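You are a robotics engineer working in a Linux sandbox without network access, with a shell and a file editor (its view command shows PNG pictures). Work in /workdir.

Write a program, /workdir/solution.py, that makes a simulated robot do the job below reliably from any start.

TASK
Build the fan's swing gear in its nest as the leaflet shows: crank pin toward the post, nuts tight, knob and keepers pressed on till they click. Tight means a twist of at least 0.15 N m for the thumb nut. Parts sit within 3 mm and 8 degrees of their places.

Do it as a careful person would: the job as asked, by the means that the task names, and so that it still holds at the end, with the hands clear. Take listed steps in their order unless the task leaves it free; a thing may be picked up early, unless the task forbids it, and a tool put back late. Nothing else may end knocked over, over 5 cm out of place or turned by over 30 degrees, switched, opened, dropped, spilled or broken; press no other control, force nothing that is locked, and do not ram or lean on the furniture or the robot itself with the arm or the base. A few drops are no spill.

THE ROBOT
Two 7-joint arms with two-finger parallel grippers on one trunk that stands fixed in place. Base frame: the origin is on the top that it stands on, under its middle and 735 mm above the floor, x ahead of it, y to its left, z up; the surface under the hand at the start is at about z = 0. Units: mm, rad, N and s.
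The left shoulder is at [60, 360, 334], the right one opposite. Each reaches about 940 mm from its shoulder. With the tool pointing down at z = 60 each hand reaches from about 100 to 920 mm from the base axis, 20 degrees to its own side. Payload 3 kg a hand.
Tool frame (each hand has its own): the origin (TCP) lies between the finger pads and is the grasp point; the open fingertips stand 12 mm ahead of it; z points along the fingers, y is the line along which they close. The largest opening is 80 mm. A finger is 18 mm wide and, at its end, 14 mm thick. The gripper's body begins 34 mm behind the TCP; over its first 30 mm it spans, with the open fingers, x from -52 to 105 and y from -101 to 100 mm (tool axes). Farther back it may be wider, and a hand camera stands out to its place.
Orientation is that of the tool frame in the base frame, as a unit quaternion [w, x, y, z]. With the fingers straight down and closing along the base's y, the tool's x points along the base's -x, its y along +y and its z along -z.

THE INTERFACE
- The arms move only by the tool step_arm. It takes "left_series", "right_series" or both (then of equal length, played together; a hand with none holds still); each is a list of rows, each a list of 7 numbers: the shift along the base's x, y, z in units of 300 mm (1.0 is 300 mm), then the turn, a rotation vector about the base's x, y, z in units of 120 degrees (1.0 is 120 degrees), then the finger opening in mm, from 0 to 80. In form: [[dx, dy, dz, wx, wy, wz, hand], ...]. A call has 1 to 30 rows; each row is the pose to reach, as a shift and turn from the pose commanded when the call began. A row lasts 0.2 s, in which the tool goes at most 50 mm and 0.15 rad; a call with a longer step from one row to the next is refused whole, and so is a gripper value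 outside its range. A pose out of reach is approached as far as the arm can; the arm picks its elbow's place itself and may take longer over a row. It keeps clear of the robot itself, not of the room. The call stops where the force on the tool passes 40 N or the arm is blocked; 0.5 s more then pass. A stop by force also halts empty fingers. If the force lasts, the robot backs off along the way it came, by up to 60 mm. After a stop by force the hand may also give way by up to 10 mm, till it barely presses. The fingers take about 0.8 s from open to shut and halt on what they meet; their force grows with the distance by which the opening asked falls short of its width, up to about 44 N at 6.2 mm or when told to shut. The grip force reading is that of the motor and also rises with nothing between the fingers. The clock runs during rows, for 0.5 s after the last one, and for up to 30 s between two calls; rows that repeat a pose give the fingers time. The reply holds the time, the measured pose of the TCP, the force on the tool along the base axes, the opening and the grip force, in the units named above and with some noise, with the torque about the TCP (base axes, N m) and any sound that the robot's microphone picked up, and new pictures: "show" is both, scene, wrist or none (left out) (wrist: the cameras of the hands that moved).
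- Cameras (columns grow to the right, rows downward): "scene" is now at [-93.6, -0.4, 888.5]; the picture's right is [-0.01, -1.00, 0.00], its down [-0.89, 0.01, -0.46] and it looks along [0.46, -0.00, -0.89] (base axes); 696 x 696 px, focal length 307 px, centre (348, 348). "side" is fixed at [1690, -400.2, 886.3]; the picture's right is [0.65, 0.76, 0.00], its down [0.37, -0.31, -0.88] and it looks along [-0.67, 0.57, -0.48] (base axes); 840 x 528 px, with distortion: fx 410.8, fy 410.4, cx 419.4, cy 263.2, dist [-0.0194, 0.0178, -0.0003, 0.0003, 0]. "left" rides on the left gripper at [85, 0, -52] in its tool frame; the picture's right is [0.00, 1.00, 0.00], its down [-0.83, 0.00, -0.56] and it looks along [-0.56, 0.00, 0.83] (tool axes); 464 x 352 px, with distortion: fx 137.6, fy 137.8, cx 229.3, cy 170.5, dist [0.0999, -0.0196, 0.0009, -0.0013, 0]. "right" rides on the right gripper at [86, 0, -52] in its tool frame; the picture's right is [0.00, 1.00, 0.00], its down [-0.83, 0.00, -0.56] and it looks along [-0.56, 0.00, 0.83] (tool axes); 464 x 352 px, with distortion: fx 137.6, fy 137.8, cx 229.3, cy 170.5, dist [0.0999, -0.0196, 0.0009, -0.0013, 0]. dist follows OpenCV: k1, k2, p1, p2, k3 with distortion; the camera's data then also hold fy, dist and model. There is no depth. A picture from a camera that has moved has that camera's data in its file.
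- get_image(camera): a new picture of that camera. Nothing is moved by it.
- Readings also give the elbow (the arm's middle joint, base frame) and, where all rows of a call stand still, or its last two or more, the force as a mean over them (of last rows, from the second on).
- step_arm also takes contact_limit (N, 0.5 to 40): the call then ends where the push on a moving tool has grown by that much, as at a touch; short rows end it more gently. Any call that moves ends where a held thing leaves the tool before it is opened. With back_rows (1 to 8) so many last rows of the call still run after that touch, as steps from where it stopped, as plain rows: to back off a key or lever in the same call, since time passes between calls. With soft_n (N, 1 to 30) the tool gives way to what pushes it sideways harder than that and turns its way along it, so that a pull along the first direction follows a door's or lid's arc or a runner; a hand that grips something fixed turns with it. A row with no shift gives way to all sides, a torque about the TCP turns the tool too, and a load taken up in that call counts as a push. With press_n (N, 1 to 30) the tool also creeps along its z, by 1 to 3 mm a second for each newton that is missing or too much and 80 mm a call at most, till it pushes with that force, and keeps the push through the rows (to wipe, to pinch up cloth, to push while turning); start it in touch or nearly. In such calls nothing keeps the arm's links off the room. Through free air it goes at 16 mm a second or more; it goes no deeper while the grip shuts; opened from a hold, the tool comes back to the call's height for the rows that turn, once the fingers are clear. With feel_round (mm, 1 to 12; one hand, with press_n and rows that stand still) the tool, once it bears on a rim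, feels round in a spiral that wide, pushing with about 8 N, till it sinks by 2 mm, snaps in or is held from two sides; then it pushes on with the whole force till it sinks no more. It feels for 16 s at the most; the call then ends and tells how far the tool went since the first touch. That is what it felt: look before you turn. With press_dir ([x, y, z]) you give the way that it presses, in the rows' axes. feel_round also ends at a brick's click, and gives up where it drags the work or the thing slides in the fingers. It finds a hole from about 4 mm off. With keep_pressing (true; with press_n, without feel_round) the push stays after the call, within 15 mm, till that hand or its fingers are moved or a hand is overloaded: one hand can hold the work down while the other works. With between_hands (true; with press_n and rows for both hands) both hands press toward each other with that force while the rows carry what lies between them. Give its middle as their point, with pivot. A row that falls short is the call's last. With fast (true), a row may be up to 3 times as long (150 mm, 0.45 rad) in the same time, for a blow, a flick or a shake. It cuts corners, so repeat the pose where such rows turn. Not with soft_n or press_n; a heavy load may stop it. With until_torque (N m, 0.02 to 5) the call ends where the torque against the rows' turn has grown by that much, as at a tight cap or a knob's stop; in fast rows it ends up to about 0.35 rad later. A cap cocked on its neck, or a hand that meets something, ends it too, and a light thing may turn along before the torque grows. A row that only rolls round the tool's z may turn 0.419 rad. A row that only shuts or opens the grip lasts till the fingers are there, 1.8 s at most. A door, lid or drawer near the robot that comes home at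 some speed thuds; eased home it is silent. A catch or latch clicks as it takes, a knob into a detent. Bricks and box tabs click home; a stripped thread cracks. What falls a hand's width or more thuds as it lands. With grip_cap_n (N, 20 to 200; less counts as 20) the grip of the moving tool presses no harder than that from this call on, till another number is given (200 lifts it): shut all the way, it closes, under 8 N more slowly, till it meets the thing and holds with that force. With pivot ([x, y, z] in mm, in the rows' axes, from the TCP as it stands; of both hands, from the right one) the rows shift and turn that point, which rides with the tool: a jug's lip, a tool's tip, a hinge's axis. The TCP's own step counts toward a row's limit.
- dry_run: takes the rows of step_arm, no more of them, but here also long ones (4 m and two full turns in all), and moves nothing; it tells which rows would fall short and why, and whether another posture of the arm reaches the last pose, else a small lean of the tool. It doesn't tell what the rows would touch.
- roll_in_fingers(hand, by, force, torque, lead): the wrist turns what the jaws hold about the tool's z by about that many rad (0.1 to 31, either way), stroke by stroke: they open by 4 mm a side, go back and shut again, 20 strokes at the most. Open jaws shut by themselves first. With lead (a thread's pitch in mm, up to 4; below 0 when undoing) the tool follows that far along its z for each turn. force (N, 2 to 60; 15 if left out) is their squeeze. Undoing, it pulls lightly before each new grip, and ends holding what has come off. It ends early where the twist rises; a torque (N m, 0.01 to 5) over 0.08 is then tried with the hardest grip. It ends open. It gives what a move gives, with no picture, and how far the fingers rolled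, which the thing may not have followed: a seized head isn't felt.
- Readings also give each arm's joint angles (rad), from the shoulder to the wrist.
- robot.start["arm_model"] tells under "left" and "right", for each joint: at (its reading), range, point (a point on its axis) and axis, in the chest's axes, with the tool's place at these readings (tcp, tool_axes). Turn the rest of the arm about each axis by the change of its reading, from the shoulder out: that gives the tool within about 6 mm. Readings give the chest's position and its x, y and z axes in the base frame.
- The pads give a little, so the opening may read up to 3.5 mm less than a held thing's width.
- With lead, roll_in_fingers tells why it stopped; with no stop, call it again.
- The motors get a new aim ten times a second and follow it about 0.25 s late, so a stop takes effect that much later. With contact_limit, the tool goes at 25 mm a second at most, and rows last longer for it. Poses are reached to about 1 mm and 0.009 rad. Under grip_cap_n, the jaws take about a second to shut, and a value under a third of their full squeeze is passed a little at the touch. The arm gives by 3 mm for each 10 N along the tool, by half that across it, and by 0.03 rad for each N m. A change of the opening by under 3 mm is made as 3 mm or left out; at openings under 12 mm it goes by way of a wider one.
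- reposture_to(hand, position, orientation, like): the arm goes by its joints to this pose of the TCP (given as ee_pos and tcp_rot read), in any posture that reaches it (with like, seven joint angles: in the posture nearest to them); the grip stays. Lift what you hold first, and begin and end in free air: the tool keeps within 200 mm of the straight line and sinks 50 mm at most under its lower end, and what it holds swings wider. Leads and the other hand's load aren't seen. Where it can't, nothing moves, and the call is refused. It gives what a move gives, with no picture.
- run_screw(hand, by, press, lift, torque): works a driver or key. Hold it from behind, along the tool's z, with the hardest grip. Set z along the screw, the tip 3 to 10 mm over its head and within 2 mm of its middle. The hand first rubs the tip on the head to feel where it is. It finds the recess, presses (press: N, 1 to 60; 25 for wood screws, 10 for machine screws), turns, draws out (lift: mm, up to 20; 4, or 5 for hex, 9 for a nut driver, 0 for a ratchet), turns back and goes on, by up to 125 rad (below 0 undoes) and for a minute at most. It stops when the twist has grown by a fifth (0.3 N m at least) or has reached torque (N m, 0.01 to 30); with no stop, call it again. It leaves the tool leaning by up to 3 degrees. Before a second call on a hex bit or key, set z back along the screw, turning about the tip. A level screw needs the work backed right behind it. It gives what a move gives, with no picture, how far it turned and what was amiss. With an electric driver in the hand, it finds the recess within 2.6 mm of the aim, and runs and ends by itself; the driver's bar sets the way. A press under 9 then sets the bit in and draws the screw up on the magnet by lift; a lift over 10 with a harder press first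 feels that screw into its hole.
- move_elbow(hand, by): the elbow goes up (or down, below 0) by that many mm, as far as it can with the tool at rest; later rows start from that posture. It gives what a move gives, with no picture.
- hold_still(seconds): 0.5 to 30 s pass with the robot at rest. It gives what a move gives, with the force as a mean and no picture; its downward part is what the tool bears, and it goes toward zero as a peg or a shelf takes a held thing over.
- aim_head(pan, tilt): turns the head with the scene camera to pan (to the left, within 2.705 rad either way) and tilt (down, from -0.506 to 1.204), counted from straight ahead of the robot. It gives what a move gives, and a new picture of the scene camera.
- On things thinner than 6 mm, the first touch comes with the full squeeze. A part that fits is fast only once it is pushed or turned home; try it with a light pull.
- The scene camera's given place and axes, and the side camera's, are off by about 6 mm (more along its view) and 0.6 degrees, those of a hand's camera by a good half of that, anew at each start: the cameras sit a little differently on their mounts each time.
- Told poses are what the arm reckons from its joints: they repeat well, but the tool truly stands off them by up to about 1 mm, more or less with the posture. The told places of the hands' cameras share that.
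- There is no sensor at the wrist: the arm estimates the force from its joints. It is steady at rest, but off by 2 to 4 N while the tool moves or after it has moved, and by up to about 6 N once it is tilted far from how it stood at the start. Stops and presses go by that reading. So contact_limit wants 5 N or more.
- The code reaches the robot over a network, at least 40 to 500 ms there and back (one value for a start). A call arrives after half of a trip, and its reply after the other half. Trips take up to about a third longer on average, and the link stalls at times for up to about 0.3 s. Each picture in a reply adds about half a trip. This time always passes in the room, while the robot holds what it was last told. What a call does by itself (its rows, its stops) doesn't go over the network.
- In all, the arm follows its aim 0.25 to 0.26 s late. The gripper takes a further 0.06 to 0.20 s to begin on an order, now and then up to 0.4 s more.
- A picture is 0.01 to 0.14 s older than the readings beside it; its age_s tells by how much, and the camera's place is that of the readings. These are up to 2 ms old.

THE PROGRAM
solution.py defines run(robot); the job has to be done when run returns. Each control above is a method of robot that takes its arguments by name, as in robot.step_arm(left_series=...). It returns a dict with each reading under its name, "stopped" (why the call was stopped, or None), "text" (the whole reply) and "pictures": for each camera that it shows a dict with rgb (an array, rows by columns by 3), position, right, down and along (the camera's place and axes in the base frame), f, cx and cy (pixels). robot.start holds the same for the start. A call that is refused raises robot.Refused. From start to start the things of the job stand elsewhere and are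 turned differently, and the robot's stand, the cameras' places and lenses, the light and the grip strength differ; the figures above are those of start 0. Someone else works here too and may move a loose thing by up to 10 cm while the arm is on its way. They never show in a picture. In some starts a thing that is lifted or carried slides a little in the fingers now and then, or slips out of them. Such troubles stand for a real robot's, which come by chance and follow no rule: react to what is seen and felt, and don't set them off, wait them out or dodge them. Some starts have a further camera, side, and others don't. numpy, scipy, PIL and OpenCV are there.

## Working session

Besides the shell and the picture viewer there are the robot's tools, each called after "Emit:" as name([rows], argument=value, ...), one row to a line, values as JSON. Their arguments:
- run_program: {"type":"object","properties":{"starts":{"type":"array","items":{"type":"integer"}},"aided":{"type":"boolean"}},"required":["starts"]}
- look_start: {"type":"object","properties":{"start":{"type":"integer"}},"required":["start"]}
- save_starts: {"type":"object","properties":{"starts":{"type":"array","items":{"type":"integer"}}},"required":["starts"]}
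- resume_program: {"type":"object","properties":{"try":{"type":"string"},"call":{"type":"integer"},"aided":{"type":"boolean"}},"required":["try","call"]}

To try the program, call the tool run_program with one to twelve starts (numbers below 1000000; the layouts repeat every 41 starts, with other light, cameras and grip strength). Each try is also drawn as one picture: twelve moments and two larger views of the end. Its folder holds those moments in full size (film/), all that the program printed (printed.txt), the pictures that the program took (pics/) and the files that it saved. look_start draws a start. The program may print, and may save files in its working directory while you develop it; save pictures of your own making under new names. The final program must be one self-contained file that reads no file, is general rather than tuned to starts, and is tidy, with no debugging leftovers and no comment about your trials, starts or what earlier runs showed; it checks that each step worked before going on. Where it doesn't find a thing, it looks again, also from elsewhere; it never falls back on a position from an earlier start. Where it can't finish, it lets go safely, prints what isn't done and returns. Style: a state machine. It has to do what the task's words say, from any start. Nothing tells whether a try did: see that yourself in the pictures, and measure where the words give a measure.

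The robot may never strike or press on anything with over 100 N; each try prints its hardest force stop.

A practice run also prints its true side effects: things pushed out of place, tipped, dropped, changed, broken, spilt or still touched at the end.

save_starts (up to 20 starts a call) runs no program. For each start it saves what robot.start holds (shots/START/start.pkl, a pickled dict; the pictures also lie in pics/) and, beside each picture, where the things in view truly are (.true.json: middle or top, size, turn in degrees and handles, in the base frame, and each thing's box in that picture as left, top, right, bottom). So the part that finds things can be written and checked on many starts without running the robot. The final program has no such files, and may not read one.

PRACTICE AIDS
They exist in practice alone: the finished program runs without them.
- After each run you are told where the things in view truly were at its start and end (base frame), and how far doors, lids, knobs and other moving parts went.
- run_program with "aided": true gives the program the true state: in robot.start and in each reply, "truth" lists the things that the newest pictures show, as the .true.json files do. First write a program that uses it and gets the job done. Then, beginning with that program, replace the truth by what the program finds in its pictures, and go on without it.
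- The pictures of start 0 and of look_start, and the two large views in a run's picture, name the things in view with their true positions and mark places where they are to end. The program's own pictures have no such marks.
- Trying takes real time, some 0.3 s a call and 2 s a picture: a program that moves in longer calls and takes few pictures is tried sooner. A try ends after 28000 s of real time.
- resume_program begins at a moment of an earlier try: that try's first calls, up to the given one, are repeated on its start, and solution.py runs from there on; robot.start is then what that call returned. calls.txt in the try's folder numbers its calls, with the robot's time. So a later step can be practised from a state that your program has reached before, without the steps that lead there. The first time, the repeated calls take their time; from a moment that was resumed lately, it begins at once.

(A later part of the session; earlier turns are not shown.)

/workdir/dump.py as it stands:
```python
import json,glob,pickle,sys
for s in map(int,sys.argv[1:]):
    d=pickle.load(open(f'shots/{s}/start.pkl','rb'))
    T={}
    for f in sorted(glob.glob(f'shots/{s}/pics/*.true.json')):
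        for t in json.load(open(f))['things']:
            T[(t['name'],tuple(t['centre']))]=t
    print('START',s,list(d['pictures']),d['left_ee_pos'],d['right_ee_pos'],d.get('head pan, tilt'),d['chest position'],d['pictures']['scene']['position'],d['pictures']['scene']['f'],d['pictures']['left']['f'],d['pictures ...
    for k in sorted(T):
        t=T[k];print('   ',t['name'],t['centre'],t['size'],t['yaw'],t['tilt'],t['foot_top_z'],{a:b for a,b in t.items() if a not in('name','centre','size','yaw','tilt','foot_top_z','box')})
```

```bash
mkdir -p /workdir/dev; cd /workdir; cat > dev/base0.py <<'E'
import numpy as np, cv2, pickle, time, json
from scipy.spatial.transform import Rotation as Rot
def q2R(q): return Rot.from_quat([q[1],q[2],q[3],q[0]]).as_matrix()
def R2q(R):
    q=Rot.from_matrix(R).as_quat(); return [float(q[3]),float(q[0]),float(q[1]),float(q[2])]
DOWN=np.diag([-1.,1,-1])
def Rz(a): return Rot.from_euler('z',a,degrees=True).as_matrix()
def Ry(a): return Rot.from_euler('y',a,degrees=True).as_matrix()
def Rx(a): return Rot.from_euler('x',a,degrees=True).as_matrix()
class Bot:
    def __init__(s,robot):
        s.r=robot; s.last=robot.start; s.n=0; s.log=[]
        s.cmd={h:[np.array(s.last[h+'_ee_pos'],float),q2R(s.last[h+'_tcp_rot'])] for h in('left','right')}
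        s.g={h:80. if s.last[h+'_grip_width']>79 else s.last[h+'_grip_width'] for h in('left','right')}
    def pos(s,h): return np.array(s.last[h+'_ee_pos'],float)
    def rot(s,h): return q2R(s.last[h+'_tcp_rot'])
    def sync(s,h): s.cmd[h]=[s.pos(h),s.rot(h)]
    def go(s,h,p=None,R=None,g=None,step=40,ang=0.13,hold=0,**kw):
        p0,R0=s.cmd[h]
        p=p0 if p is None else np.array(p,float); R=R0 if R is None else R
        if g is not None: s.g[h]=float(g)
        w=Rot.from_matrix(R@R0.T).as_rotvec(); d=p-p0
        n=max(1,int(np.ceil(max(np.linalg.norm(d)/step,np.linalg.norm(w)/ang))))
        if n+hold>30:
            s.go(h,p0+d/2,Rot.from_rotvec(w/2).as_matrix()@R0,step=step,ang=ang,**kw)
            if s.last['stopped']: return s.last
            return s.go(h,p,R,step=step,ang=ang,hold=hold,**kw)
        rows=[[*(d*min(i,n)/n/300),*(w*min(i,n)/n/np.radians(120)),s.g[h]] for i in range(1,n+1+hold)]
        rows=[[float(v) for v in r] for r in rows]
        s.last=s.r.step_arm(**{h+'_series':rows},**kw)
        s.cmd[h]=[p,R]
        if s.last['stopped']:
            print('STOP',s.last['stopped']); s.sync(h)
        return s.last
    def shot(s,cam,tag):
        r=s.r.get_image(camera=cam)
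        rec={'tag':tag,'cam':cam,'pic':r['pictures'][cam],'read':{k:v for k,v in s.last.items() if k not in('pictures','truth')},'truth':r.get('truth')}
        s.log.append(rec); return r
    def save(s): pickle.dump(s.log,open('log.pkl','wb'))
E
cat dev/base0.py > solution.py; cat >> solution.py <<'E'
def run(robot):
    import os; print(os.getcwd(), os.listdir('.'))
    b=Bot(robot)
    t=time.time()
    u=np.array([0.487,0,0.873]); n=np.array([-0.873,0,0.487]); o=np.array([535.,50,0])
    b.go('right',[450,-350,350])
    b.go('left',[400,250,350])
    R=Ry(-35)@DOWN
    b.go('left',[430,150,250],R,hold=1); r=b.shot('left','far'); print(r.keys(),r['text'],b.last['text'])
    for v,ang,dist in((270,-50,30),(200,-45,30),(130,-35,34)):
        R=Ry(ang)@DOWN
        for y in (160,105,55,0,-55,-105,-160):
            p=o+u*(v+20)+n*dist+[0,y,0]
            b.go('left',p,R,hold=1); print(p,b.pos('left'),b.last['left_ft_force']); b.shot('left','leaf')
        b.go('left',p+n*40)
        b.go('left',p+n*40+[0,320,0])
    print(time.time()-t)
    b.save()
E
```

```text
(no output)
```

Emit:
run_program(starts=[0], aided=true)

```text
start 0: the program ran to its end; ended at 41 s after 52 calls; force stops 0; side effects: none; picture: runs/002_start0/film.png
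truly, at the start (base frame, mm): worm shaft middle [294.0, 220.0, 26.0], turned -90.0 degrees; clutch spindle middle [270.0, 300.0, 44.0], turned -90.0 degrees; idler gear middle [428.0, 297.0, 23.0], turned 142.0 degrees; crank gear middle [338.0, 314.0, 44.0], turned -12.0 degrees; worm gear middle [417.0, 244.0, 20.0], turned 165.0 degrees; gear case lid middle [430.0, -175.0, 23.0], turned -90.0 degrees; swing link middle [335.0, -150.0, 23.0], turned -90.0 degrees; thumb nut middle [259.0, -103.0, 19.0], turned -156.0 degrees; thumb nut middle [140.0, -249.0, 7.0], turned 85.0 degrees; pull knob middle [204.0, -385.0, 9.0], turned 158.0 degrees; link keeper middle [477.0, -273.0, 18.0], turned -108.0 degrees; link keeper middle [331.0, -378.0, 6.0], turned -165.0 degrees; swing gear leaflet middle [632.0, 50.0, 133.0], turned -90.0 degrees; gear case middle [360.0, 32.0, 45.0], turned -90.0 degrees; swing gear board middle [360.0, 50.0, 14.0], turned -90.0 degrees
truly, at the end (base frame, mm): worm shaft middle [294.0, 220.0, 26.0], turned -90.0 degrees; clutch spindle middle [270.0, 300.0, 44.0], turned -90.0 degrees; idler gear middle [428.0, 297.0, 23.0], turned 142.0 degrees; crank gear middle [338.0, 314.0, 44.0], turned -12.0 degrees; worm gear middle [417.0, 244.0, 20.0], turned 165.0 degrees; gear case lid middle [430.0, -175.0, 23.0], turned -90.0 degrees; swing link middle [335.0, -150.0, 23.0], turned -90.0 degrees; thumb nut middle [259.0, -103.0, 19.0], turned -156.0 degrees; thumb nut middle [140.0, -249.0, 7.0], turned 85.0 degrees; pull knob middle [204.0, -385.0, 9.0], turned 158.0 degrees; link keeper middle [477.0, -273.0, 18.0], turned -108.0 degrees; link keeper middle [331.0, -378.0, 6.0], turned -165.0 degrees; swing gear leaflet middle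 [632.0, 50.0, 133.0], turned -90.0 degrees; gear case middle [360.0, 32.0, 45.0], turned -90.0 degrees; swing gear board middle [360.0, 50.0, 14.0], turned -90.0 degrees
/workdir/runs/002_start0 ['.link', 'solution.py', 'printed.txt', 'pics']
dict_keys(['stopped', 'text', 'taken', 'truth', 'pictures']) taken time_s: 5.2
left_ee_pos: [429.9, 150.2, 250.3]
left_tcp_rot: [0.302, 0.001, 0.953, 0.0]
left_ft_force: [-0.2, 1.9, 3.1]
left_moment: [0.03, 0.29, 0.09]
left_grip_width: 79.9
left_finger_force: 0.0
left_joint angles: [-0.155, -0.494, 0.773, 2.911, -0.176, 0.087, 0.813]
left_elbow: [-28.1, 288.0, 640.2]
right_ee_pos: [449.9, -350.3, 350.5]
right_tcp_rot: [0.0, 0.0, 1.0, 0.002]
right_ft_force: [0.2, 0.7, -0.7]
right_moment: [0.03, -0.06, -0.28]
right_grip_width: 79.9
right_finger_force: 0.1
right_joint angles: [0.12, -0.503, -0.089, 2.524, -0.044, 1.119, 0.063]
right_elbow: [-18.9, -377.0, 649.9]
left joints allow a turn about the tool's z of: [5.236, -2.269]
chest position: [-0.1, -0.2, 334.1]
chest axes: [[1.0, 0.0, 0.0], [0.0, 1.0, 0.0], [0.0, 0.0, 1.0]]
head pan, tilt: [-0.007, 1.091]
[650.04 210.   267.78] [649.9 210.3 267.7] [-0.5, 1.6, 1.1]
[650.04 155.   267.78] [649.9 155.4 267.7] [0.7, 3.5, 1.8]
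[650.04 105.   267.78] [650.3 104.8 267.3] [0.0, 2.3, 1.3]
[650.04  50.   267.78] [650.3  50.1 268.1] [1.4, 3.7, 0.9]
[650.04  -5.   267.78] [649.9  -5.2 268. ] [-0.9, 2.0, 3.3]
[650.04 -55.   267.78] [649.9 -54.7 267.6] [-0.6, 4.6, 3.9]
[ 650.04 -110.    267.78] [ 649.8 -110.3  268. ] [-0.8, 2.5, 1.1]
[615.95 210.   206.67] [615.8 210.2 206.5] [0.3, 2.7, 1.5]
[615.95 155.   206.67] [616.1 154.7 206.3] [0.2, 1.2, 2.6]
[615.95 105.   206.67] [616.  104.5 206.9] [-0.3, 3.5, 0.5]
[615.95  50.   206.67] [615.6  49.6 206.7] [1.8, 3.0, 2.0]
[615.95  -5.   206.67] [615.7  -5.2 206.6] [0.9, 1.1, 3.0]
[615.95 -55.   206.67] [615.2 -55.3 206.9] [2.3, 1.7, 0.5]
[ 615.95 -110.    206.67] [ 615.9 -110.1  207. ] [0.8, 2.6, 2.3]
[578.368 210.    147.508] [578.8 210.3 147.3] [1.2, 1.2, 2.8]
[578.368 155.    147.508] [578.6 154.4 147.4] [1.5, 2.6, 2.7]
[578.368 105.    147.508] [578.1 105.  147.7] [-0.2, 2.6, 1.4]
[578.368  50.    147.508] [578.2  49.6 148. ] [-0.9, 3.2, 0.7]
[578.368  -5.    147.508] [578.1  -5.3 147.1] [0.2, 2.3, 1.3]
[578.368 -55.    147.508] [578.  -55.4 147. ] [-0.4, -0.1, 2.0]
[ 578.368 -110.     147.508] [ 578.3 -110.   147.5] [-0.7, 1.8, 3.0]
54.91828799247742
```

```bash
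cd /workdir; ls -la runs/002_start0 runs/002_start0/pics | head -50; cat runs/002_start0/calls.txt | head; python3 -c "
import pickle,cv2,numpy as np
L=pickle.load(open('runs/002_start0/log.pkl','rb'))
ims=[l['pic']['rgb'][::-1,::-1,::-1] for l in L]
cv2.imwrite('/tmp/m.png',np.vstack([np.hstack([ims[i] for i in r]) for r in((0,2,5),(9,11,13),(16,18,20))]))
"
```

```text
runs/002_start0:
total 11632
drwxr-xr-x 4 agent agent     4096 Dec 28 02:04 .
drwxr-xr-x 3 agent agent     4096 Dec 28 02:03 ..
-rw-r--r-- 1 agent agent      991 Jan  1  1970 calls.txt
drwxr-xr-x 2 agent agent     4096 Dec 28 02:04 film
-rw-r--r-- 1 agent agent   995766 Jan  1  1970 film.png
-rw-r--r-- 1 agent agent 10879441 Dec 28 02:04 log.pkl
drwxr-xr-x 2 agent agent     4096 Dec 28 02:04 pics
-rw-r--r-- 1 agent agent     2243 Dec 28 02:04 printed.txt
-rw-r--r-- 1 agent agent     2923 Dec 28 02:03 solution.py

runs/002_start0/pics:
total 7764
drwxr-xr-x 2 agent agent   4096 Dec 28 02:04 .
drwxr-xr-x 4 agent agent   4096 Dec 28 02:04 ..
-rw-r--r-- 1 agent agent    271 Jan  1  1970 000_left.json
-rw-r--r-- 1 agent agent 270628 Jan  1  1970 000_left.png
-rw-r--r-- 1 agent agent    273 Jan  1  1970 000_right.json
-rw-r--r-- 1 agent agent 242804 Jan  1  1970 000_right.png
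-rw-r--r-- 1 agent agent    191 Jan  1  1970 000_scene.json
-rw-r--r-- 1 agent agent 642205 Jan  1  1970 000_scene.png
-rw-r--r-- 1 agent agent    273 Jan  1  1970 000_side.json
-rw-r--r-- 1 agent agent 631793 Jan  1  1970 000_side.png
-rw-r--r-- 1 agent agent    273 Jan  1  1970 005_left.json
-rw-r--r-- 1 agent agent 267835 Jan  1  1970 005_left.png
-rw-r--r-- 1 agent agent    269 Jan  1  1970 007_left.json
-rw-r--r-- 1 agent agent 266203 Jan  1  1970 007_left.png
-rw-r--r-- 1 agent agent    271 Jan  1  1970 009_left.json
-rw-r--r-- 1 agent agent 268977 Jan  1  1970 009_left.png
-rw-r--r-- 1 agent agent    270 Jan  1  1970 011_left.json
-rw-r--r-- 1 agent agent 272722 Jan  1  1970 011_left.png
-rw-r--r-- 1 agent agent    270 Jan  1  1970 014_left.json
-rw-r--r-- 1 agent agent 272183 Jan  1  1970 014_left.png
-rw-r--r-- 1 agent agent    271 Jan  1  1970 016_left.json
-rw-r--r-- 1 agent agent 270836 Jan  1  1970 016_left.png
-rw-r--r-- 1 agent agent    271 Jan  1  1970 018_left.json
-rw-r--r-- 1 agent agent 268739 Jan  1  1970 018_left.png
-rw-r--r-- 1 agent agent    270 Jan  1  1970 020_left.json
-rw-r--r-- 1 agent agent 266838 Jan  1  1970 020_left.png
-rw-r--r-- 1 agent agent    269 Jan  1  1970 025_left.json
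-rw-r--r-- 1 agent agent 273916 Jan  1  1970 025_left.png
-rw-r--r-- 1 agent agent    272 Jan  1  1970 027_left.json
-rw-r--r-- 1 agent agent 277191 Jan  1  1970 027_left.png
-rw-r--r-- 1 agent agent    272 Jan  1  1970 029_left.json
-rw-r--r-- 1 agent agent 279471 Jan  1  1970 029_left.png
-rw-r--r-- 1 agent agent    271 Jan  1  1970 032_left.json
-rw-r--r-- 1 agent agent 281396 Jan  1  1970 032_left.png
-rw-r--r-- 1 agent agent    271 Jan  1  1970 034_left.json
-rw-r--r-- 1 agent agent 281693 Jan  1  1970 034_left.png
1 1.7 s step_arm
2 3.5 s step_arm
3 5.2 s step_arm
4 5.3 s get_image
5 7.2 s step_arm
6 7.3 s get_image
7 8.4 s step_arm
8 8.5 s get_image
9 9.7 s step_arm
10 9.7 s get_image
```

View /tmp/m.png

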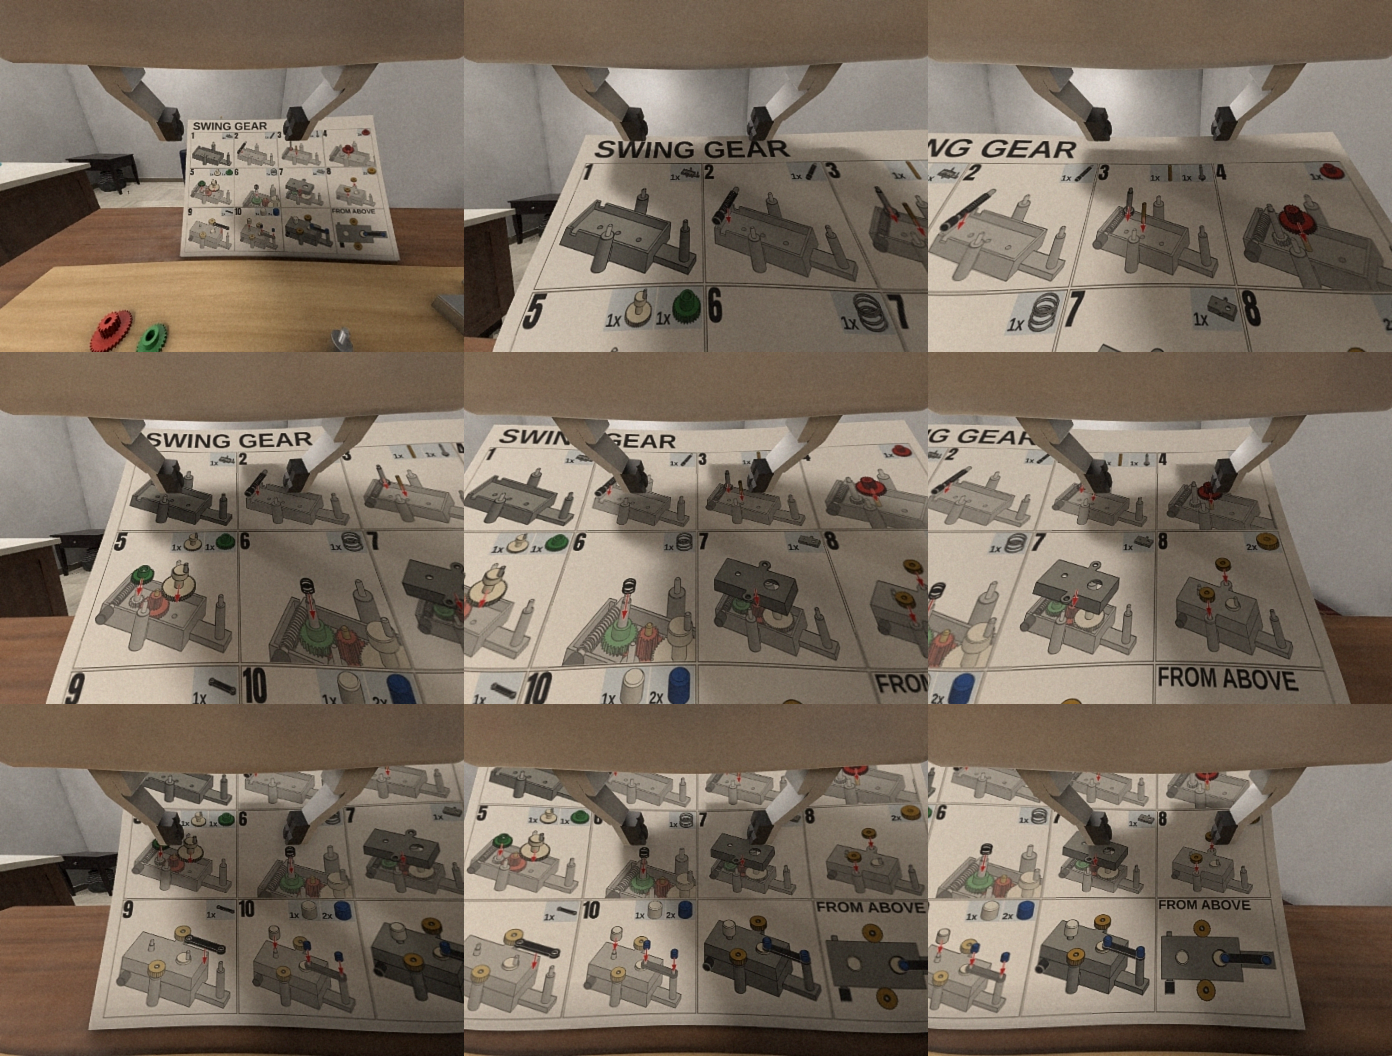

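```bash
cd /workdir; cat > dev/geo.py <<'E'
import numpy as np,cv2
def proj(pic,P):
    d=np.asarray(P,float)-pic['position']
    z=d@pic['along']; x=d@pic['right']/z; y=d@pic['down']/z
    if 'dist' in pic:
        k1,k2,p1,p2,k3=pic['dist']; r2=x*x+y*y; k=1+k1*r2+k2*r2*r2+k3*r2**3
        x,y=x*k+2*p1*x*y+p2*(r2+2*x*x),y*k+p1*(r2+2*y*y)+2*p2*x*y
    return np.stack([pic['cx']+pic['f']*x,pic['cy']+pic.get('fy',pic['f'])*y],-1)
def rect(pic,o,ex,ey,w,h,s):
    X,Y=np.meshgrid(np.arange(int(w*s))/s-w/2,np.arange(int(h*s))/s-h/2)
    P=np.asarray(o,float)+X[...,None]*np.asarray(ex,float)+Y[...,None]*np.asarray(ey,float)
    uv=proj(pic,P).astype(np.float32)
    return cv2.remap(pic['rgb'],uv[...,0],uv[...,1],cv2.INTER_CUBIC)
E
python3 -c "
import pickle,cv2,numpy as np,sys
sys.path.insert(0,'dev')
from geo import *
L=pickle.load(open('runs/002_start0/log.pkl','rb'))
ims=[l['pic']['rgb'][::-1,::-1,::-1] for l in L]
def z(i,x0,y0,w,h,s=4):
    a=ims[i][y0:y0+h,x0:x0+w]; a=cv2.resize(a,None,fx=s,fy=s,interpolation=cv2.INTER_CUBIC); return np.clip(a*1.4,0,255).astype(np.uint8)
cv2.imwrite('/tmp/m.png',np.vstack([z(2,50,155,380,140),z(5,60,155,380,140),z(6,60,155,380,140)]))
cv2.imwrite('/tmp/m2.png',np.vstack([z(8,60,175,380,150),z(12,30,175,380,150),z(16,60,185,380,150)]))
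cv2.imwrite('/tmp/m3.png',np.vstack([z(20,80,185,300,150,5),z(18,60,185,300,150,5)]))
"
```

```text
(no output)
```

View /tmp/m.png

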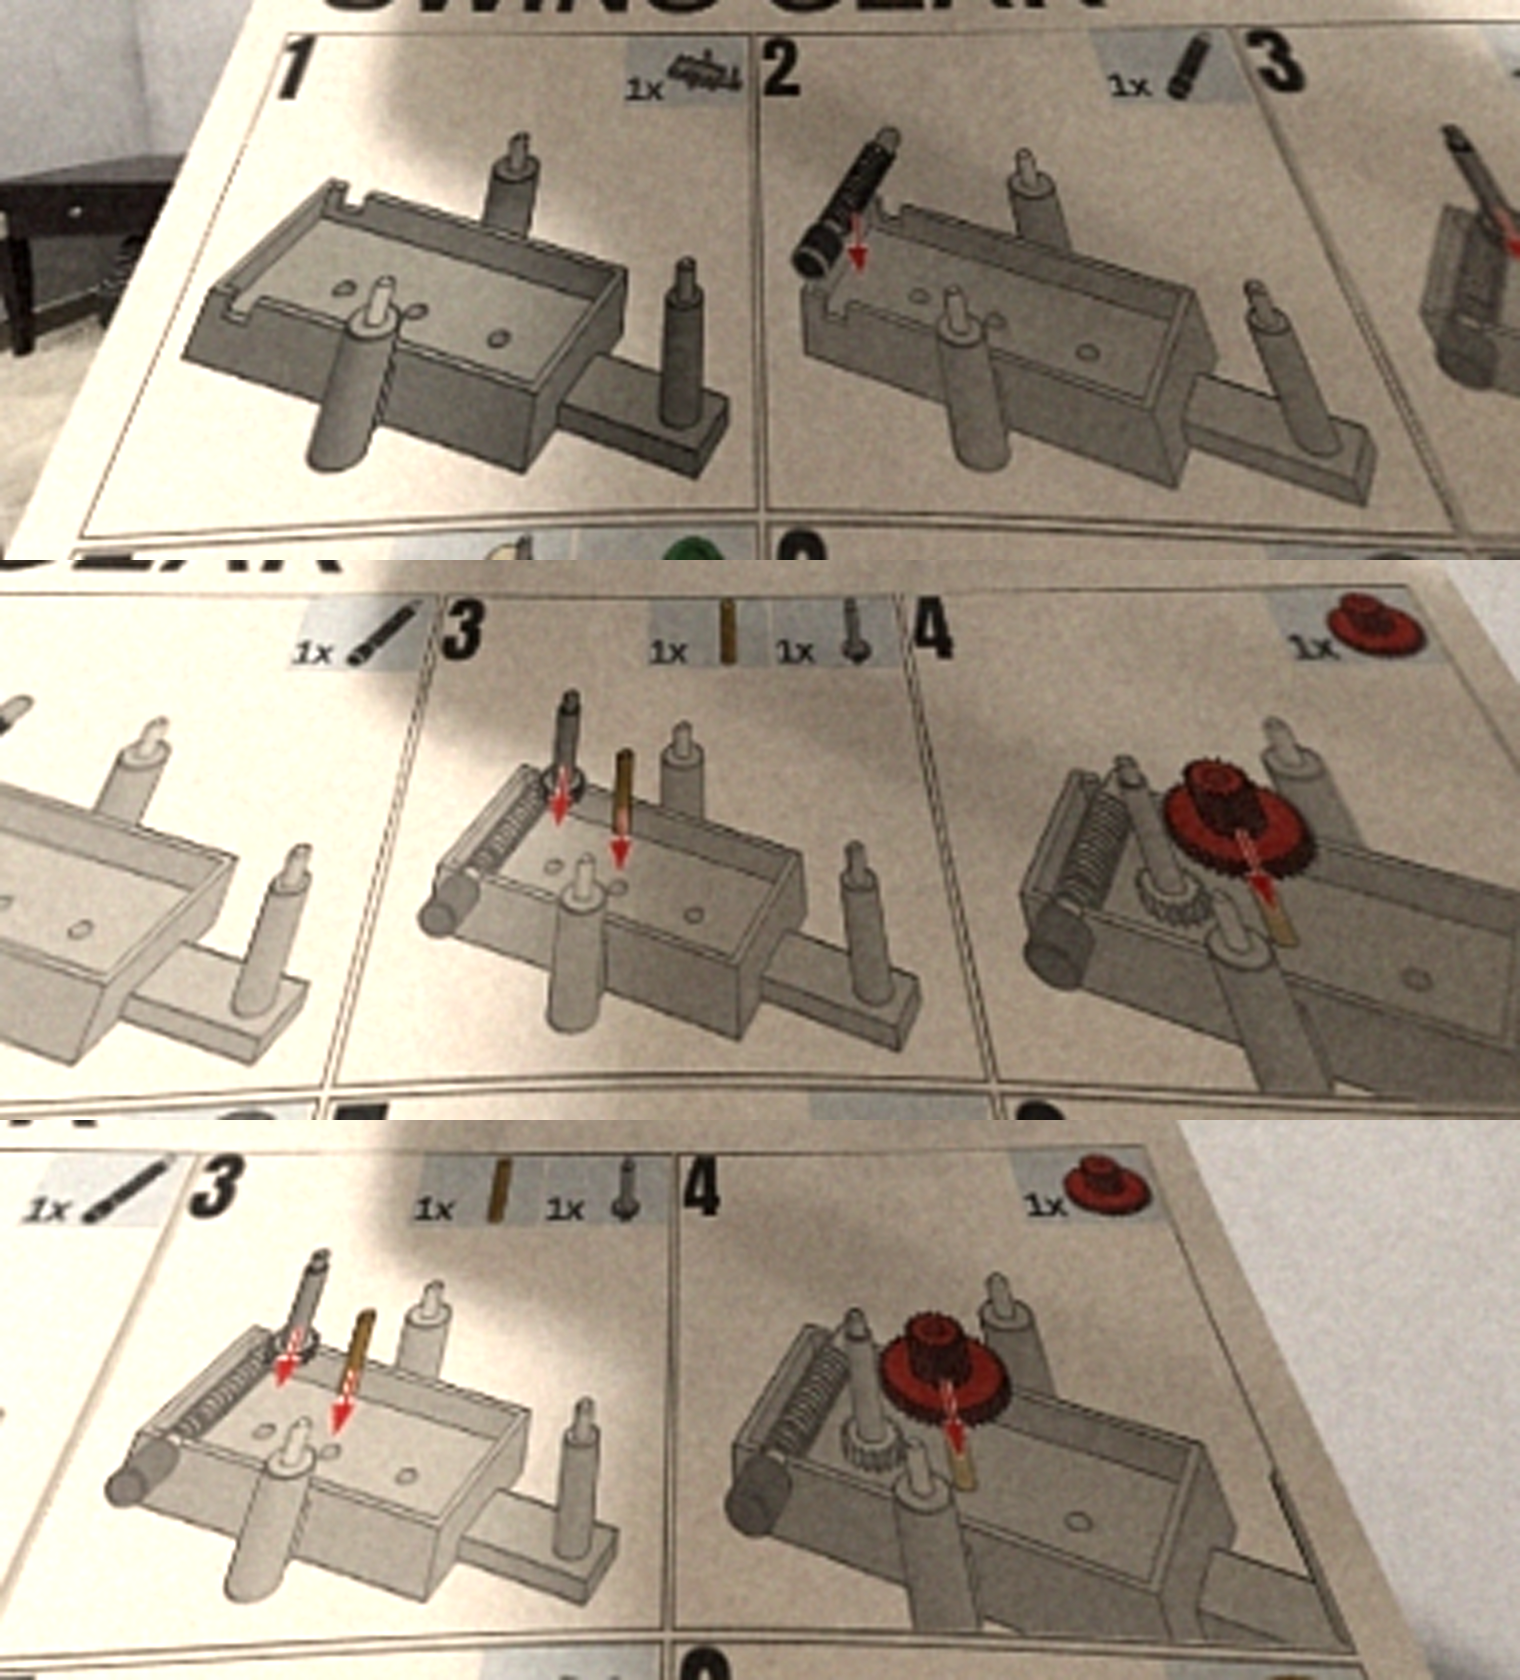

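View /tmp/m2.png

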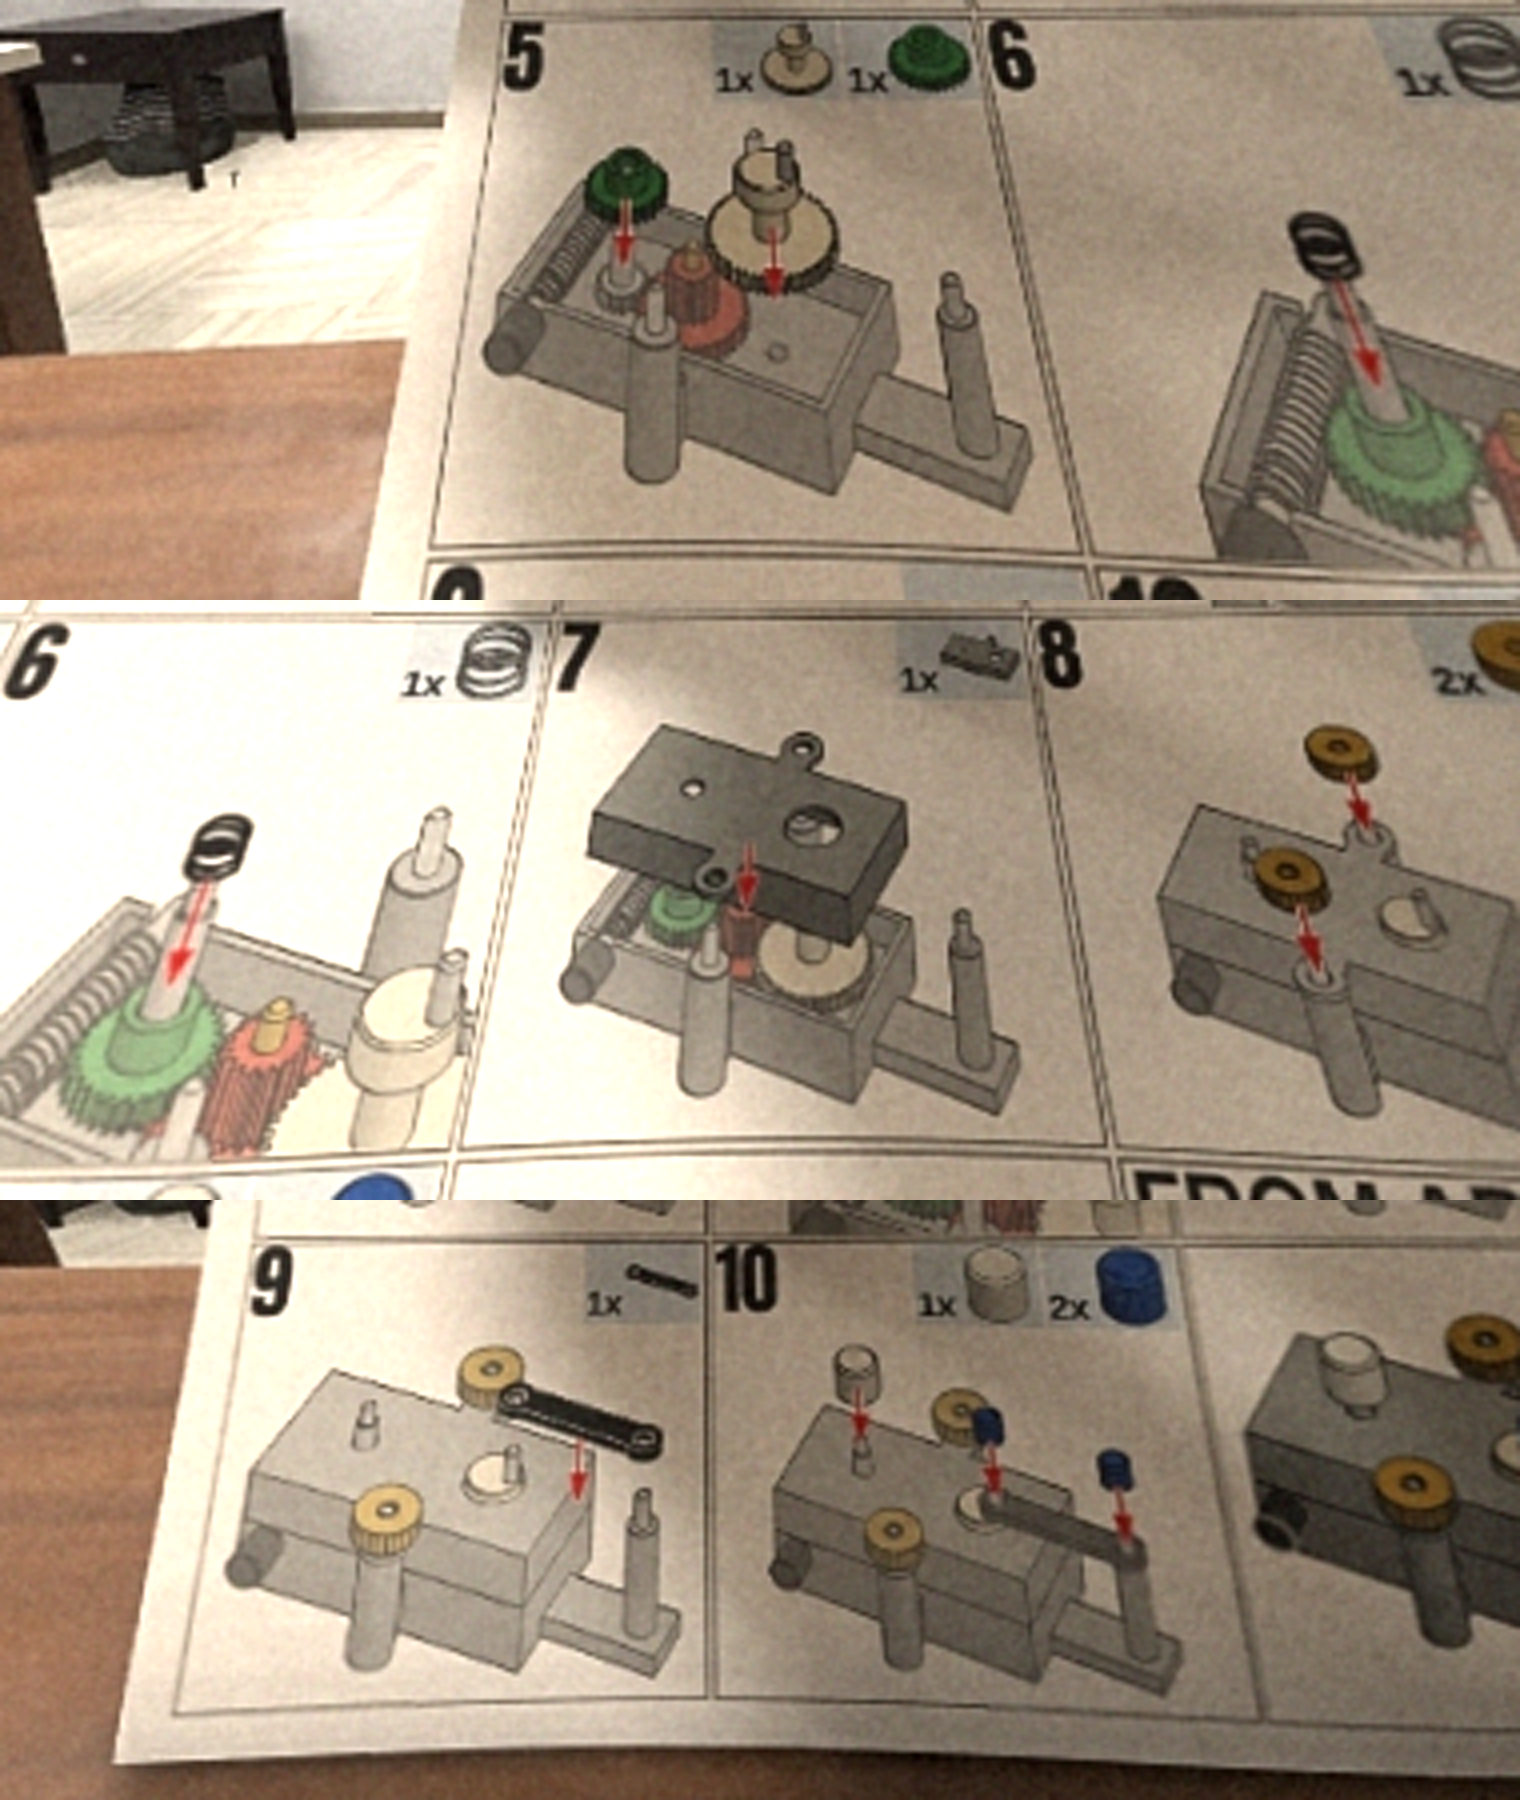

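View /tmp/m3.png

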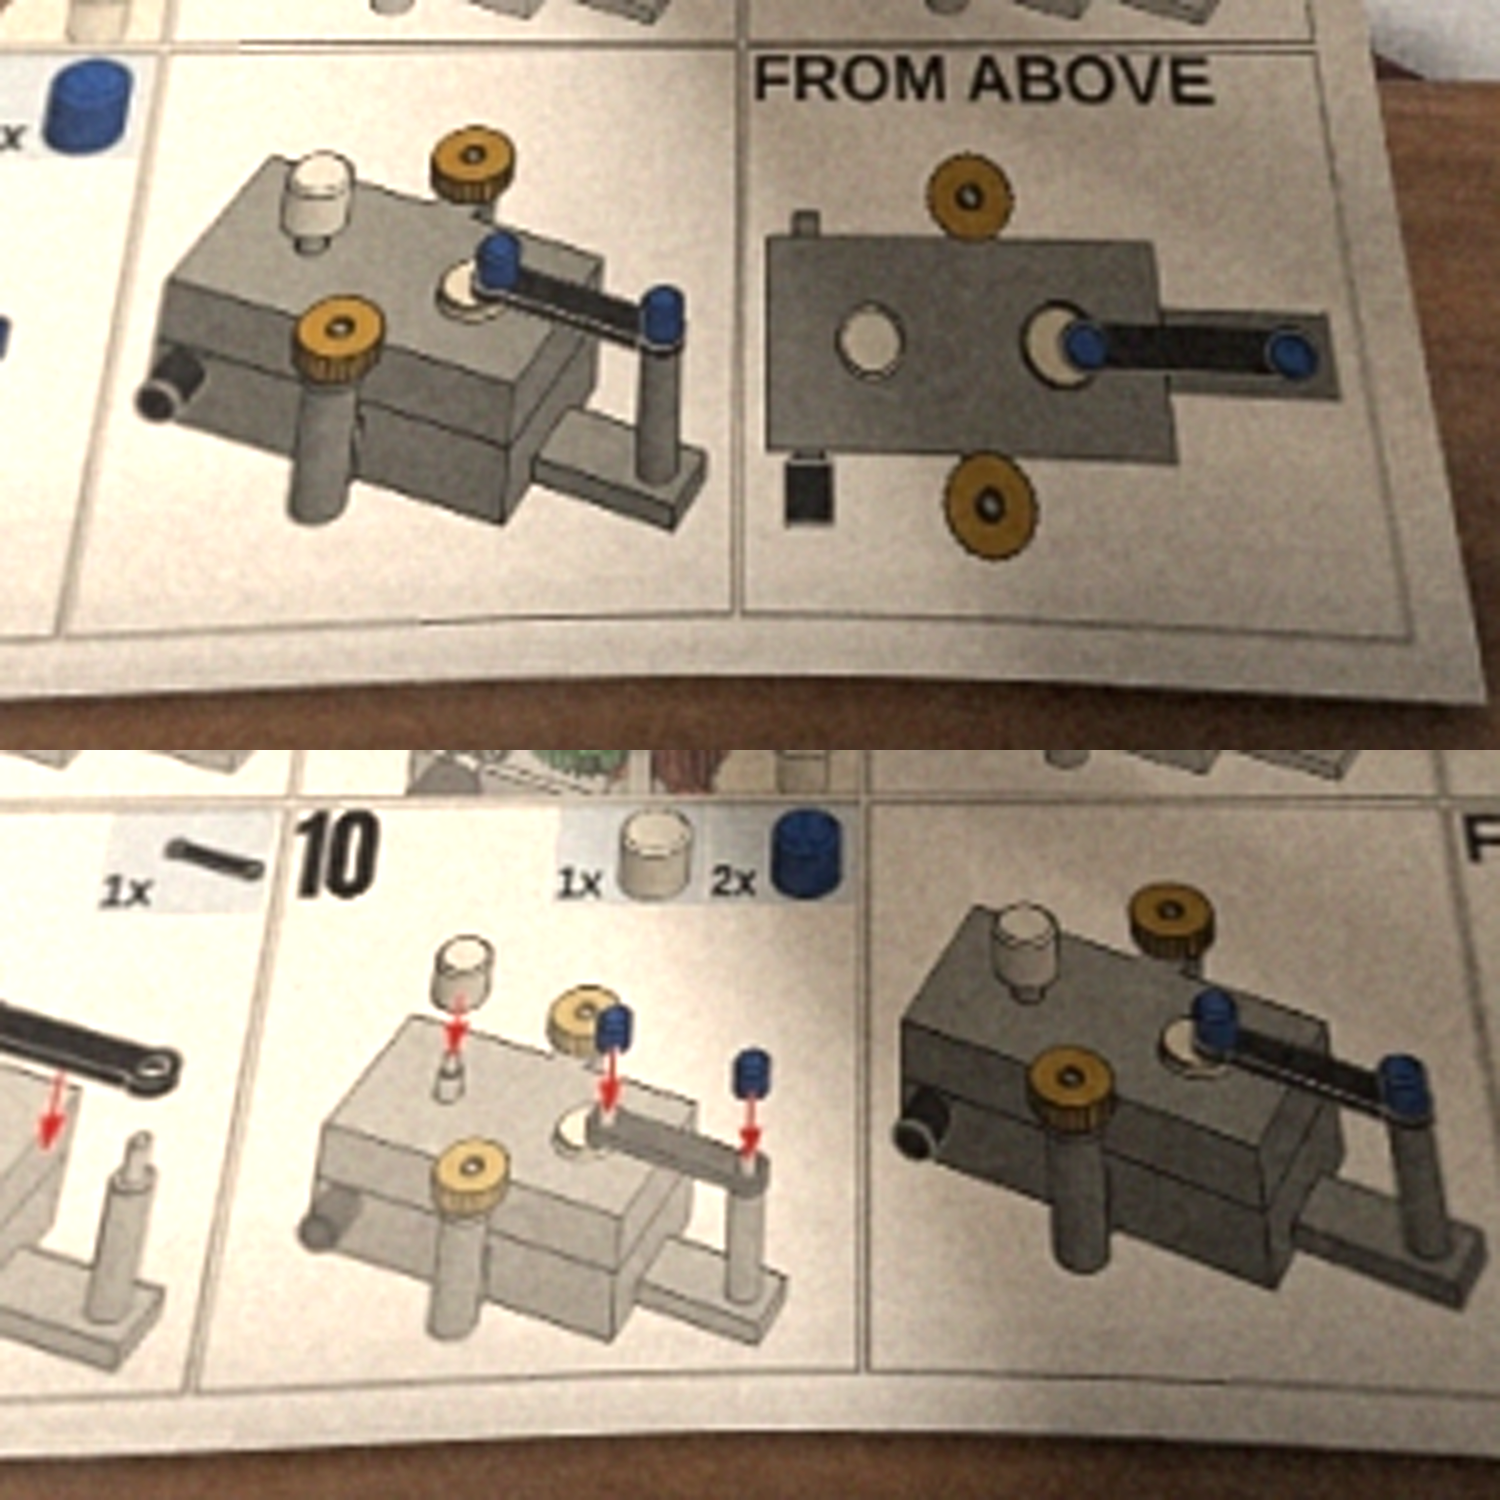

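```bash
cd /workdir; python3 dump.py 11 12 13 14 15 16 17 18 19 | grep -v -E "leaflet|spindle|worm shaft|swing link|gear case \[" | cut -c1-150 | sed 's/\.0//g; s/{}//'
```

```text
START 11 ['scene', 'right', 'left', 'side'] [540.1, 123.4, 331.6] [530.2, -348.9, 313.4] [-075, 1.134] [-0.2, 0.1, 333.9] [-96.9  -4.7 885.7] 311.5 
    crank gear [348, 195, 44] [43, 43, 63] -82 0 [12, 75] 
    gear case lid [431, -426, 23] [116, 100, 22] 10 0 [12, 34] 
    idler gear [390, 309, 23] [35, 35, 22] 85 0 [12, 34] 
    link keeper [415, -295, 18] [13, 13, 12] -112 0 [12, 24] 
    link keeper [471, -333, 18] [13, 13, 12] 53 0 [12, 24] 
    pull knob [203, -323, 21] [20, 20, 18] 135 0 [12, 30] 
    swing gear board [360, -50, 14] [840, 320, 27] -90 0 [0, 27] 
    thumb nut [279, -406, 19] [25, 24, 13] 38 0 [12, 25] 
    thumb nut [294, -182, 19] [25, 24, 13] -79 0 [12, 25] 
    worm gear [475, 129, 20] [27, 27, 16] 56 0 [12, 28] 
START 12 ['scene', 'right', 'left', 'side'] [557.1, 58.3, 341.1] [553.2, -418.7, 332] [-0.147, 193] [-0, 0.1, 334.1] [-94.4  -9.6 888.4] 268.1 1
    crank gear [487, 262, 44] [43, 43, 63] -173 0 [12, 75] 
    gear case lid [421, -274, 23] [116, 100, 22] -90 0 [12, 34] 
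    idler gear [311, 365, 23] [35, 35, 22] 3 0 [12, 34] 
    link keeper [429, -393, 18] [13, 13, 12] -141 0 [12, 24] 
    pull knob [269, -493, 9] [20, 20, 18] -35 0 [0, 18] 
    swing gear board [360, -50, 14] [840, 320, 27] -90 0 [0, 27] 
    thumb nut [213, -278, 19] [25, 24, 13] -19 0 [12, 25] 
    thumb nut [276, -343, 19] [25, 24, 13] 149 0 [12, 25] 
    worm gear [501, -2, 20] [27, 27, 16] 7 0 [12, 28] 
START 13 ['scene', 'right', 'left', 'side'] [631.5, 224.1, 355.1] [580, -347.4, 273.7] [063, 194] [0.1, 0.2, 334.1] [-94.    4.2 888.2] 346.3 13
    crank gear [415, 276, 44] [43, 43, 63] -59 0 [12, 75] 
    gear case lid [490, -237, 23] [116, 100, 22] 93 0 [12, 34] 
    idler gear [337, 334, 23] [35, 35, 22] -14 0 [12, 34] 
    link keeper [390, -377, 6] [13, 13, 12] -116 0 [0, 12] 
    pull knob [225, -293, 21] [20, 20, 18] 20 0 [12, 30] 
    thumb nut [176, -231, 7] [25, 24, 13] -31 0 [0, 13] 
    thumb nut [202, -147, 19] [25, 24, 13] -147 0 [12, 25] 
    worm gear [482, 242, 20] [27, 27, 16] -88 0 [12, 28] 
START 14 ['scene', 'right', 'left', 'side'] [488.9, 350.8, 314.6] [602.5, -145.1, 311.6] [093, 1.108] [-0.1, 0.2, 333.9] [-95.1   6.1 887.4] 269.9 1
    crank gear [452, 416, 44] [43, 43, 63] -163 0 [12, 75] 
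    gear case lid [472, -212, 23] [116, 100, 22] 90 0 [12, 34] 
    idler gear [344, 440, 23] [35, 35, 22] -172 0 [12, 34] 
    pull knob [175, -249, 9] [20, 20, 18] -170 0 [0, 18] 
    swing gear board [360, 100, 14] [840, 320, 27] -90 0 [0, 27] 
    thumb nut [255, -297, 19] [25, 24, 13] -105 0 [12, 25] 
    thumb nut [276, -9, 19] [25, 24, 13] 44 0 [12, 25] 
    worm gear [478, 293, 20] [27, 27, 16] 13 0 [12, 28] 
START 15 ['scene', 'right', 'left', 'side'] [557.5, -50.8, 291.1] [423.2, -522.1, 341.6] [-0.239, 166] [0, 0, 333.8] [-93.8 -16.2 890.2] 279.1 1
    clutch spring [244, -303, 17] [13, 13, 10] -23 0 [12, 22] 
    crank gear [324, 153, 44] [43, 43, 63] -123 0 [12, 75] 
    gear case lid [471, -379, 23] [116, 100, 22] -8 0 [12, 34] 
    idler gear [314, 245, 23] [35, 35, 22] 109 0 [12, 34] 
    link keeper [367, -526, 8] [13, 13, 12] 3 0 [2, 15] 
    link keeper [367, -411, 18] [13, 13, 12] -4 0 [12, 24] 
    pull knob [212, -471, 21] [20, 20, 18] 51 0 [12, 30] 
    swing gear board [360, -100, 14] [840, 320, 27] -90 0 [0, 27] 
    thumb nut [178, -288, 12] [25, 24, 13] 90 90 [-4, 27] 
    thumb nut [240, -518, 19] [25, 24, 13] 16 0 [12, 25] 
    worm gear [487, -165, 20] [27, 27, 16] -125 0 [12, 28] 
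START 16 ['scene', 'right', 'left', 'side'] [539.1, 151.2, 276.6] [496.5, -288.7, 305.4] [-099, 1.126] [0.1, -0.1, 334] [-96.4  -6.4 886.2] 295.3 
    crank gear [463, 362, 44] [43, 43, 63] 73 0 [12, 75] 
    gear case lid [436, -224, 23] [116, 100, 22] 83 0 [12, 34] 
    idler gear [484, 280, 23] [35, 35, 22] -9 0 [12, 34] 
    link keeper [349, -421, 6] [13, 13, 12] 34 0 [0, 12] 
    link keeper [447, -422, 6] [13, 13, 12] -98 0 [0, 12] 
    pull knob [218, -230, 21] [20, 20, 18] -83 0 [12, 30] 
    swing gear board [360, 50, 14] [840, 320, 27] -90 0 [0, 27] 
    thumb nut [213, -174, 19] [25, 24, 13] 120 0 [12, 25] 
    thumb nut [243, -364, 19] [25, 24, 13] 118 0 [12, 25] 
    worm gear [491, 97, 20] [27, 27, 16] -149 0 [12, 28] 
START 17 ['scene', 'right', 'left', 'side'] [599.2, 114.2, 344.1] [518.1, -429.8, 330.6] [002, 1.114] [-0.1, 0, 333.9] [-9.53e+01  10e-01  8.87e
    crank gear [504, 208, 44] [43, 43, 63] 75 0 [12, 75] 
    gear case lid [446, -390, 23] [116, 100, 22] -131 0 [12, 34] 
    idler gear [407, 354, 23] [35, 35, 22] 21 0 [12, 34] 
    link keeper [335, -405, 18] [13, 13, 12] -90 0 [12, 24] 
    link keeper [470, -270, 18] [13, 13, 12] -151 0 [12, 24] 
    pull knob [261, -368, 21] [20, 20, 18] -139 0 [12, 30] 
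    swing gear board [360, -50, 14] [840, 320, 27] -90 0 [0, 27] 
    thumb nut [293, -313, 19] [25, 24, 13] 145 0 [12, 25] 
    worm gear [335, 167, 20] [27, 27, 16] 12 0 [12, 28] 
START 18 ['scene', 'right', 'left', 'side'] [590.4, 273.4, 340.6] [588.2, -167.6, 330] None [-0, 0.1, 334.1] [-696.2 -211.9  864. ] 472.4 137.6 [ 
    crank gear [408, 365, 44] [43, 43, 63] -82 0 [12, 75] 
    gear case lid [380, -125, 23] [116, 100, 22] -90 0 [12, 34] 
    idler gear [293, 430, 23] [35, 35, 22] -123 0 [12, 34] 
    link keeper [349, -251, 18] [13, 13, 12] 23 0 [12, 24] 
    pull knob [219, -348, 9] [20, 20, 18] 140 0 [0, 18] 
    thumb nut [12, -233, 7] [25, 24, 13] -150 0 [0, 13] 
    thumb nut [233, -177, 19] [25, 24, 13] 14 0 [12, 25] 
    worm gear [419, 148, 20] [27, 27, 16] -50 0 [12, 28] 
START 19 ['scene', 'right', 'left', 'side'] [575.4, 184.9, 335.4] [517.8, -238, 268.7] None [0.1, -0.1, 333.9] [-213.8 -107.4 1506.6] 511.9 137.6 [ 
    crank gear [332, 299, 44] [43, 43, 63] -66 0 [12, 75] 
    gear case lid [414, -241, 23] [116, 100, 22] -1 0 [12, 34] 
    idler gear [367, 405, 23] [35, 35, 22] 31 0 [12, 34] 
    link keeper [410, -312, 18] [13, 13, 12] 162 0 [12, 24] 
    link keeper [449, -317, 18] [13, 13, 12] -100 0 [12, 24] 
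    pull knob [251, -255, 21] [20, 20, 18] -85 0 [12, 30] 
    swing gear board [360, 50, 14] [840, 320, 27] -90 0 [0, 27] 
    thumb nut [291, -252, 19] [25, 24, 13] 48 0 [12, 25] 
    worm gear [474, 141, 20] [27, 27, 16] -127 0 [12, 28] 
```

```bash
cd /workdir; cat dev/base0.py > solution.py; cat >> solution.py <<'E'
def run(robot):
    b=Bot(robot)
    def view(h,c,z,yaw,back,tag,tilt=0):
        R=Rz(yaw)@Ry(tilt)@DOWN
        p=np.array([c[0],c[1],z])+Rz(yaw)@np.array([back,0,0])
        b.go(h,p,R,hold=1); b.shot(h,tag)
        if np.linalg.norm(b.pos(h)-p)>2: print('short',tag,p,b.pos(h))
    b.go('right',[400,-450,250])
    b.go('left',[420,300,300]); b.go('left',[420,300,200]); b.shot('left','over')
    for yaw in (0,-45,-90,-135,45,90):
        view('left',(350,50),105,yaw,30,'case')
    view('left',(350,50),105,0,70,'case')
    for c,tag in (((294,220),'shaft'),((270,335),'pins'),((338,314),'crank'),((422,270),'gears')):
        for yaw in (0,-90):
            view('left',c,95,yaw,20,tag)
    view('left',(422,270),95,0,20,'gears')
    view('left',(422,270),55,0,20,'gears')
    b.go('left',[420,300,250])
    b.go('right',[400,-250,200]); b.shot('right','over')
    for c,z,tag in (((430,-175),55,'lid'),((335,-150),50,'link'),((259,-103),45,'nut'),((210,-190),45,'spring'),((204,-385),45,'knob'),((331,-378),40,'keeper')):
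        for yaw in (0,60):
            view('right',c,z,yaw,25,tag)
    b.save()
E
```

```text
(no output)
```

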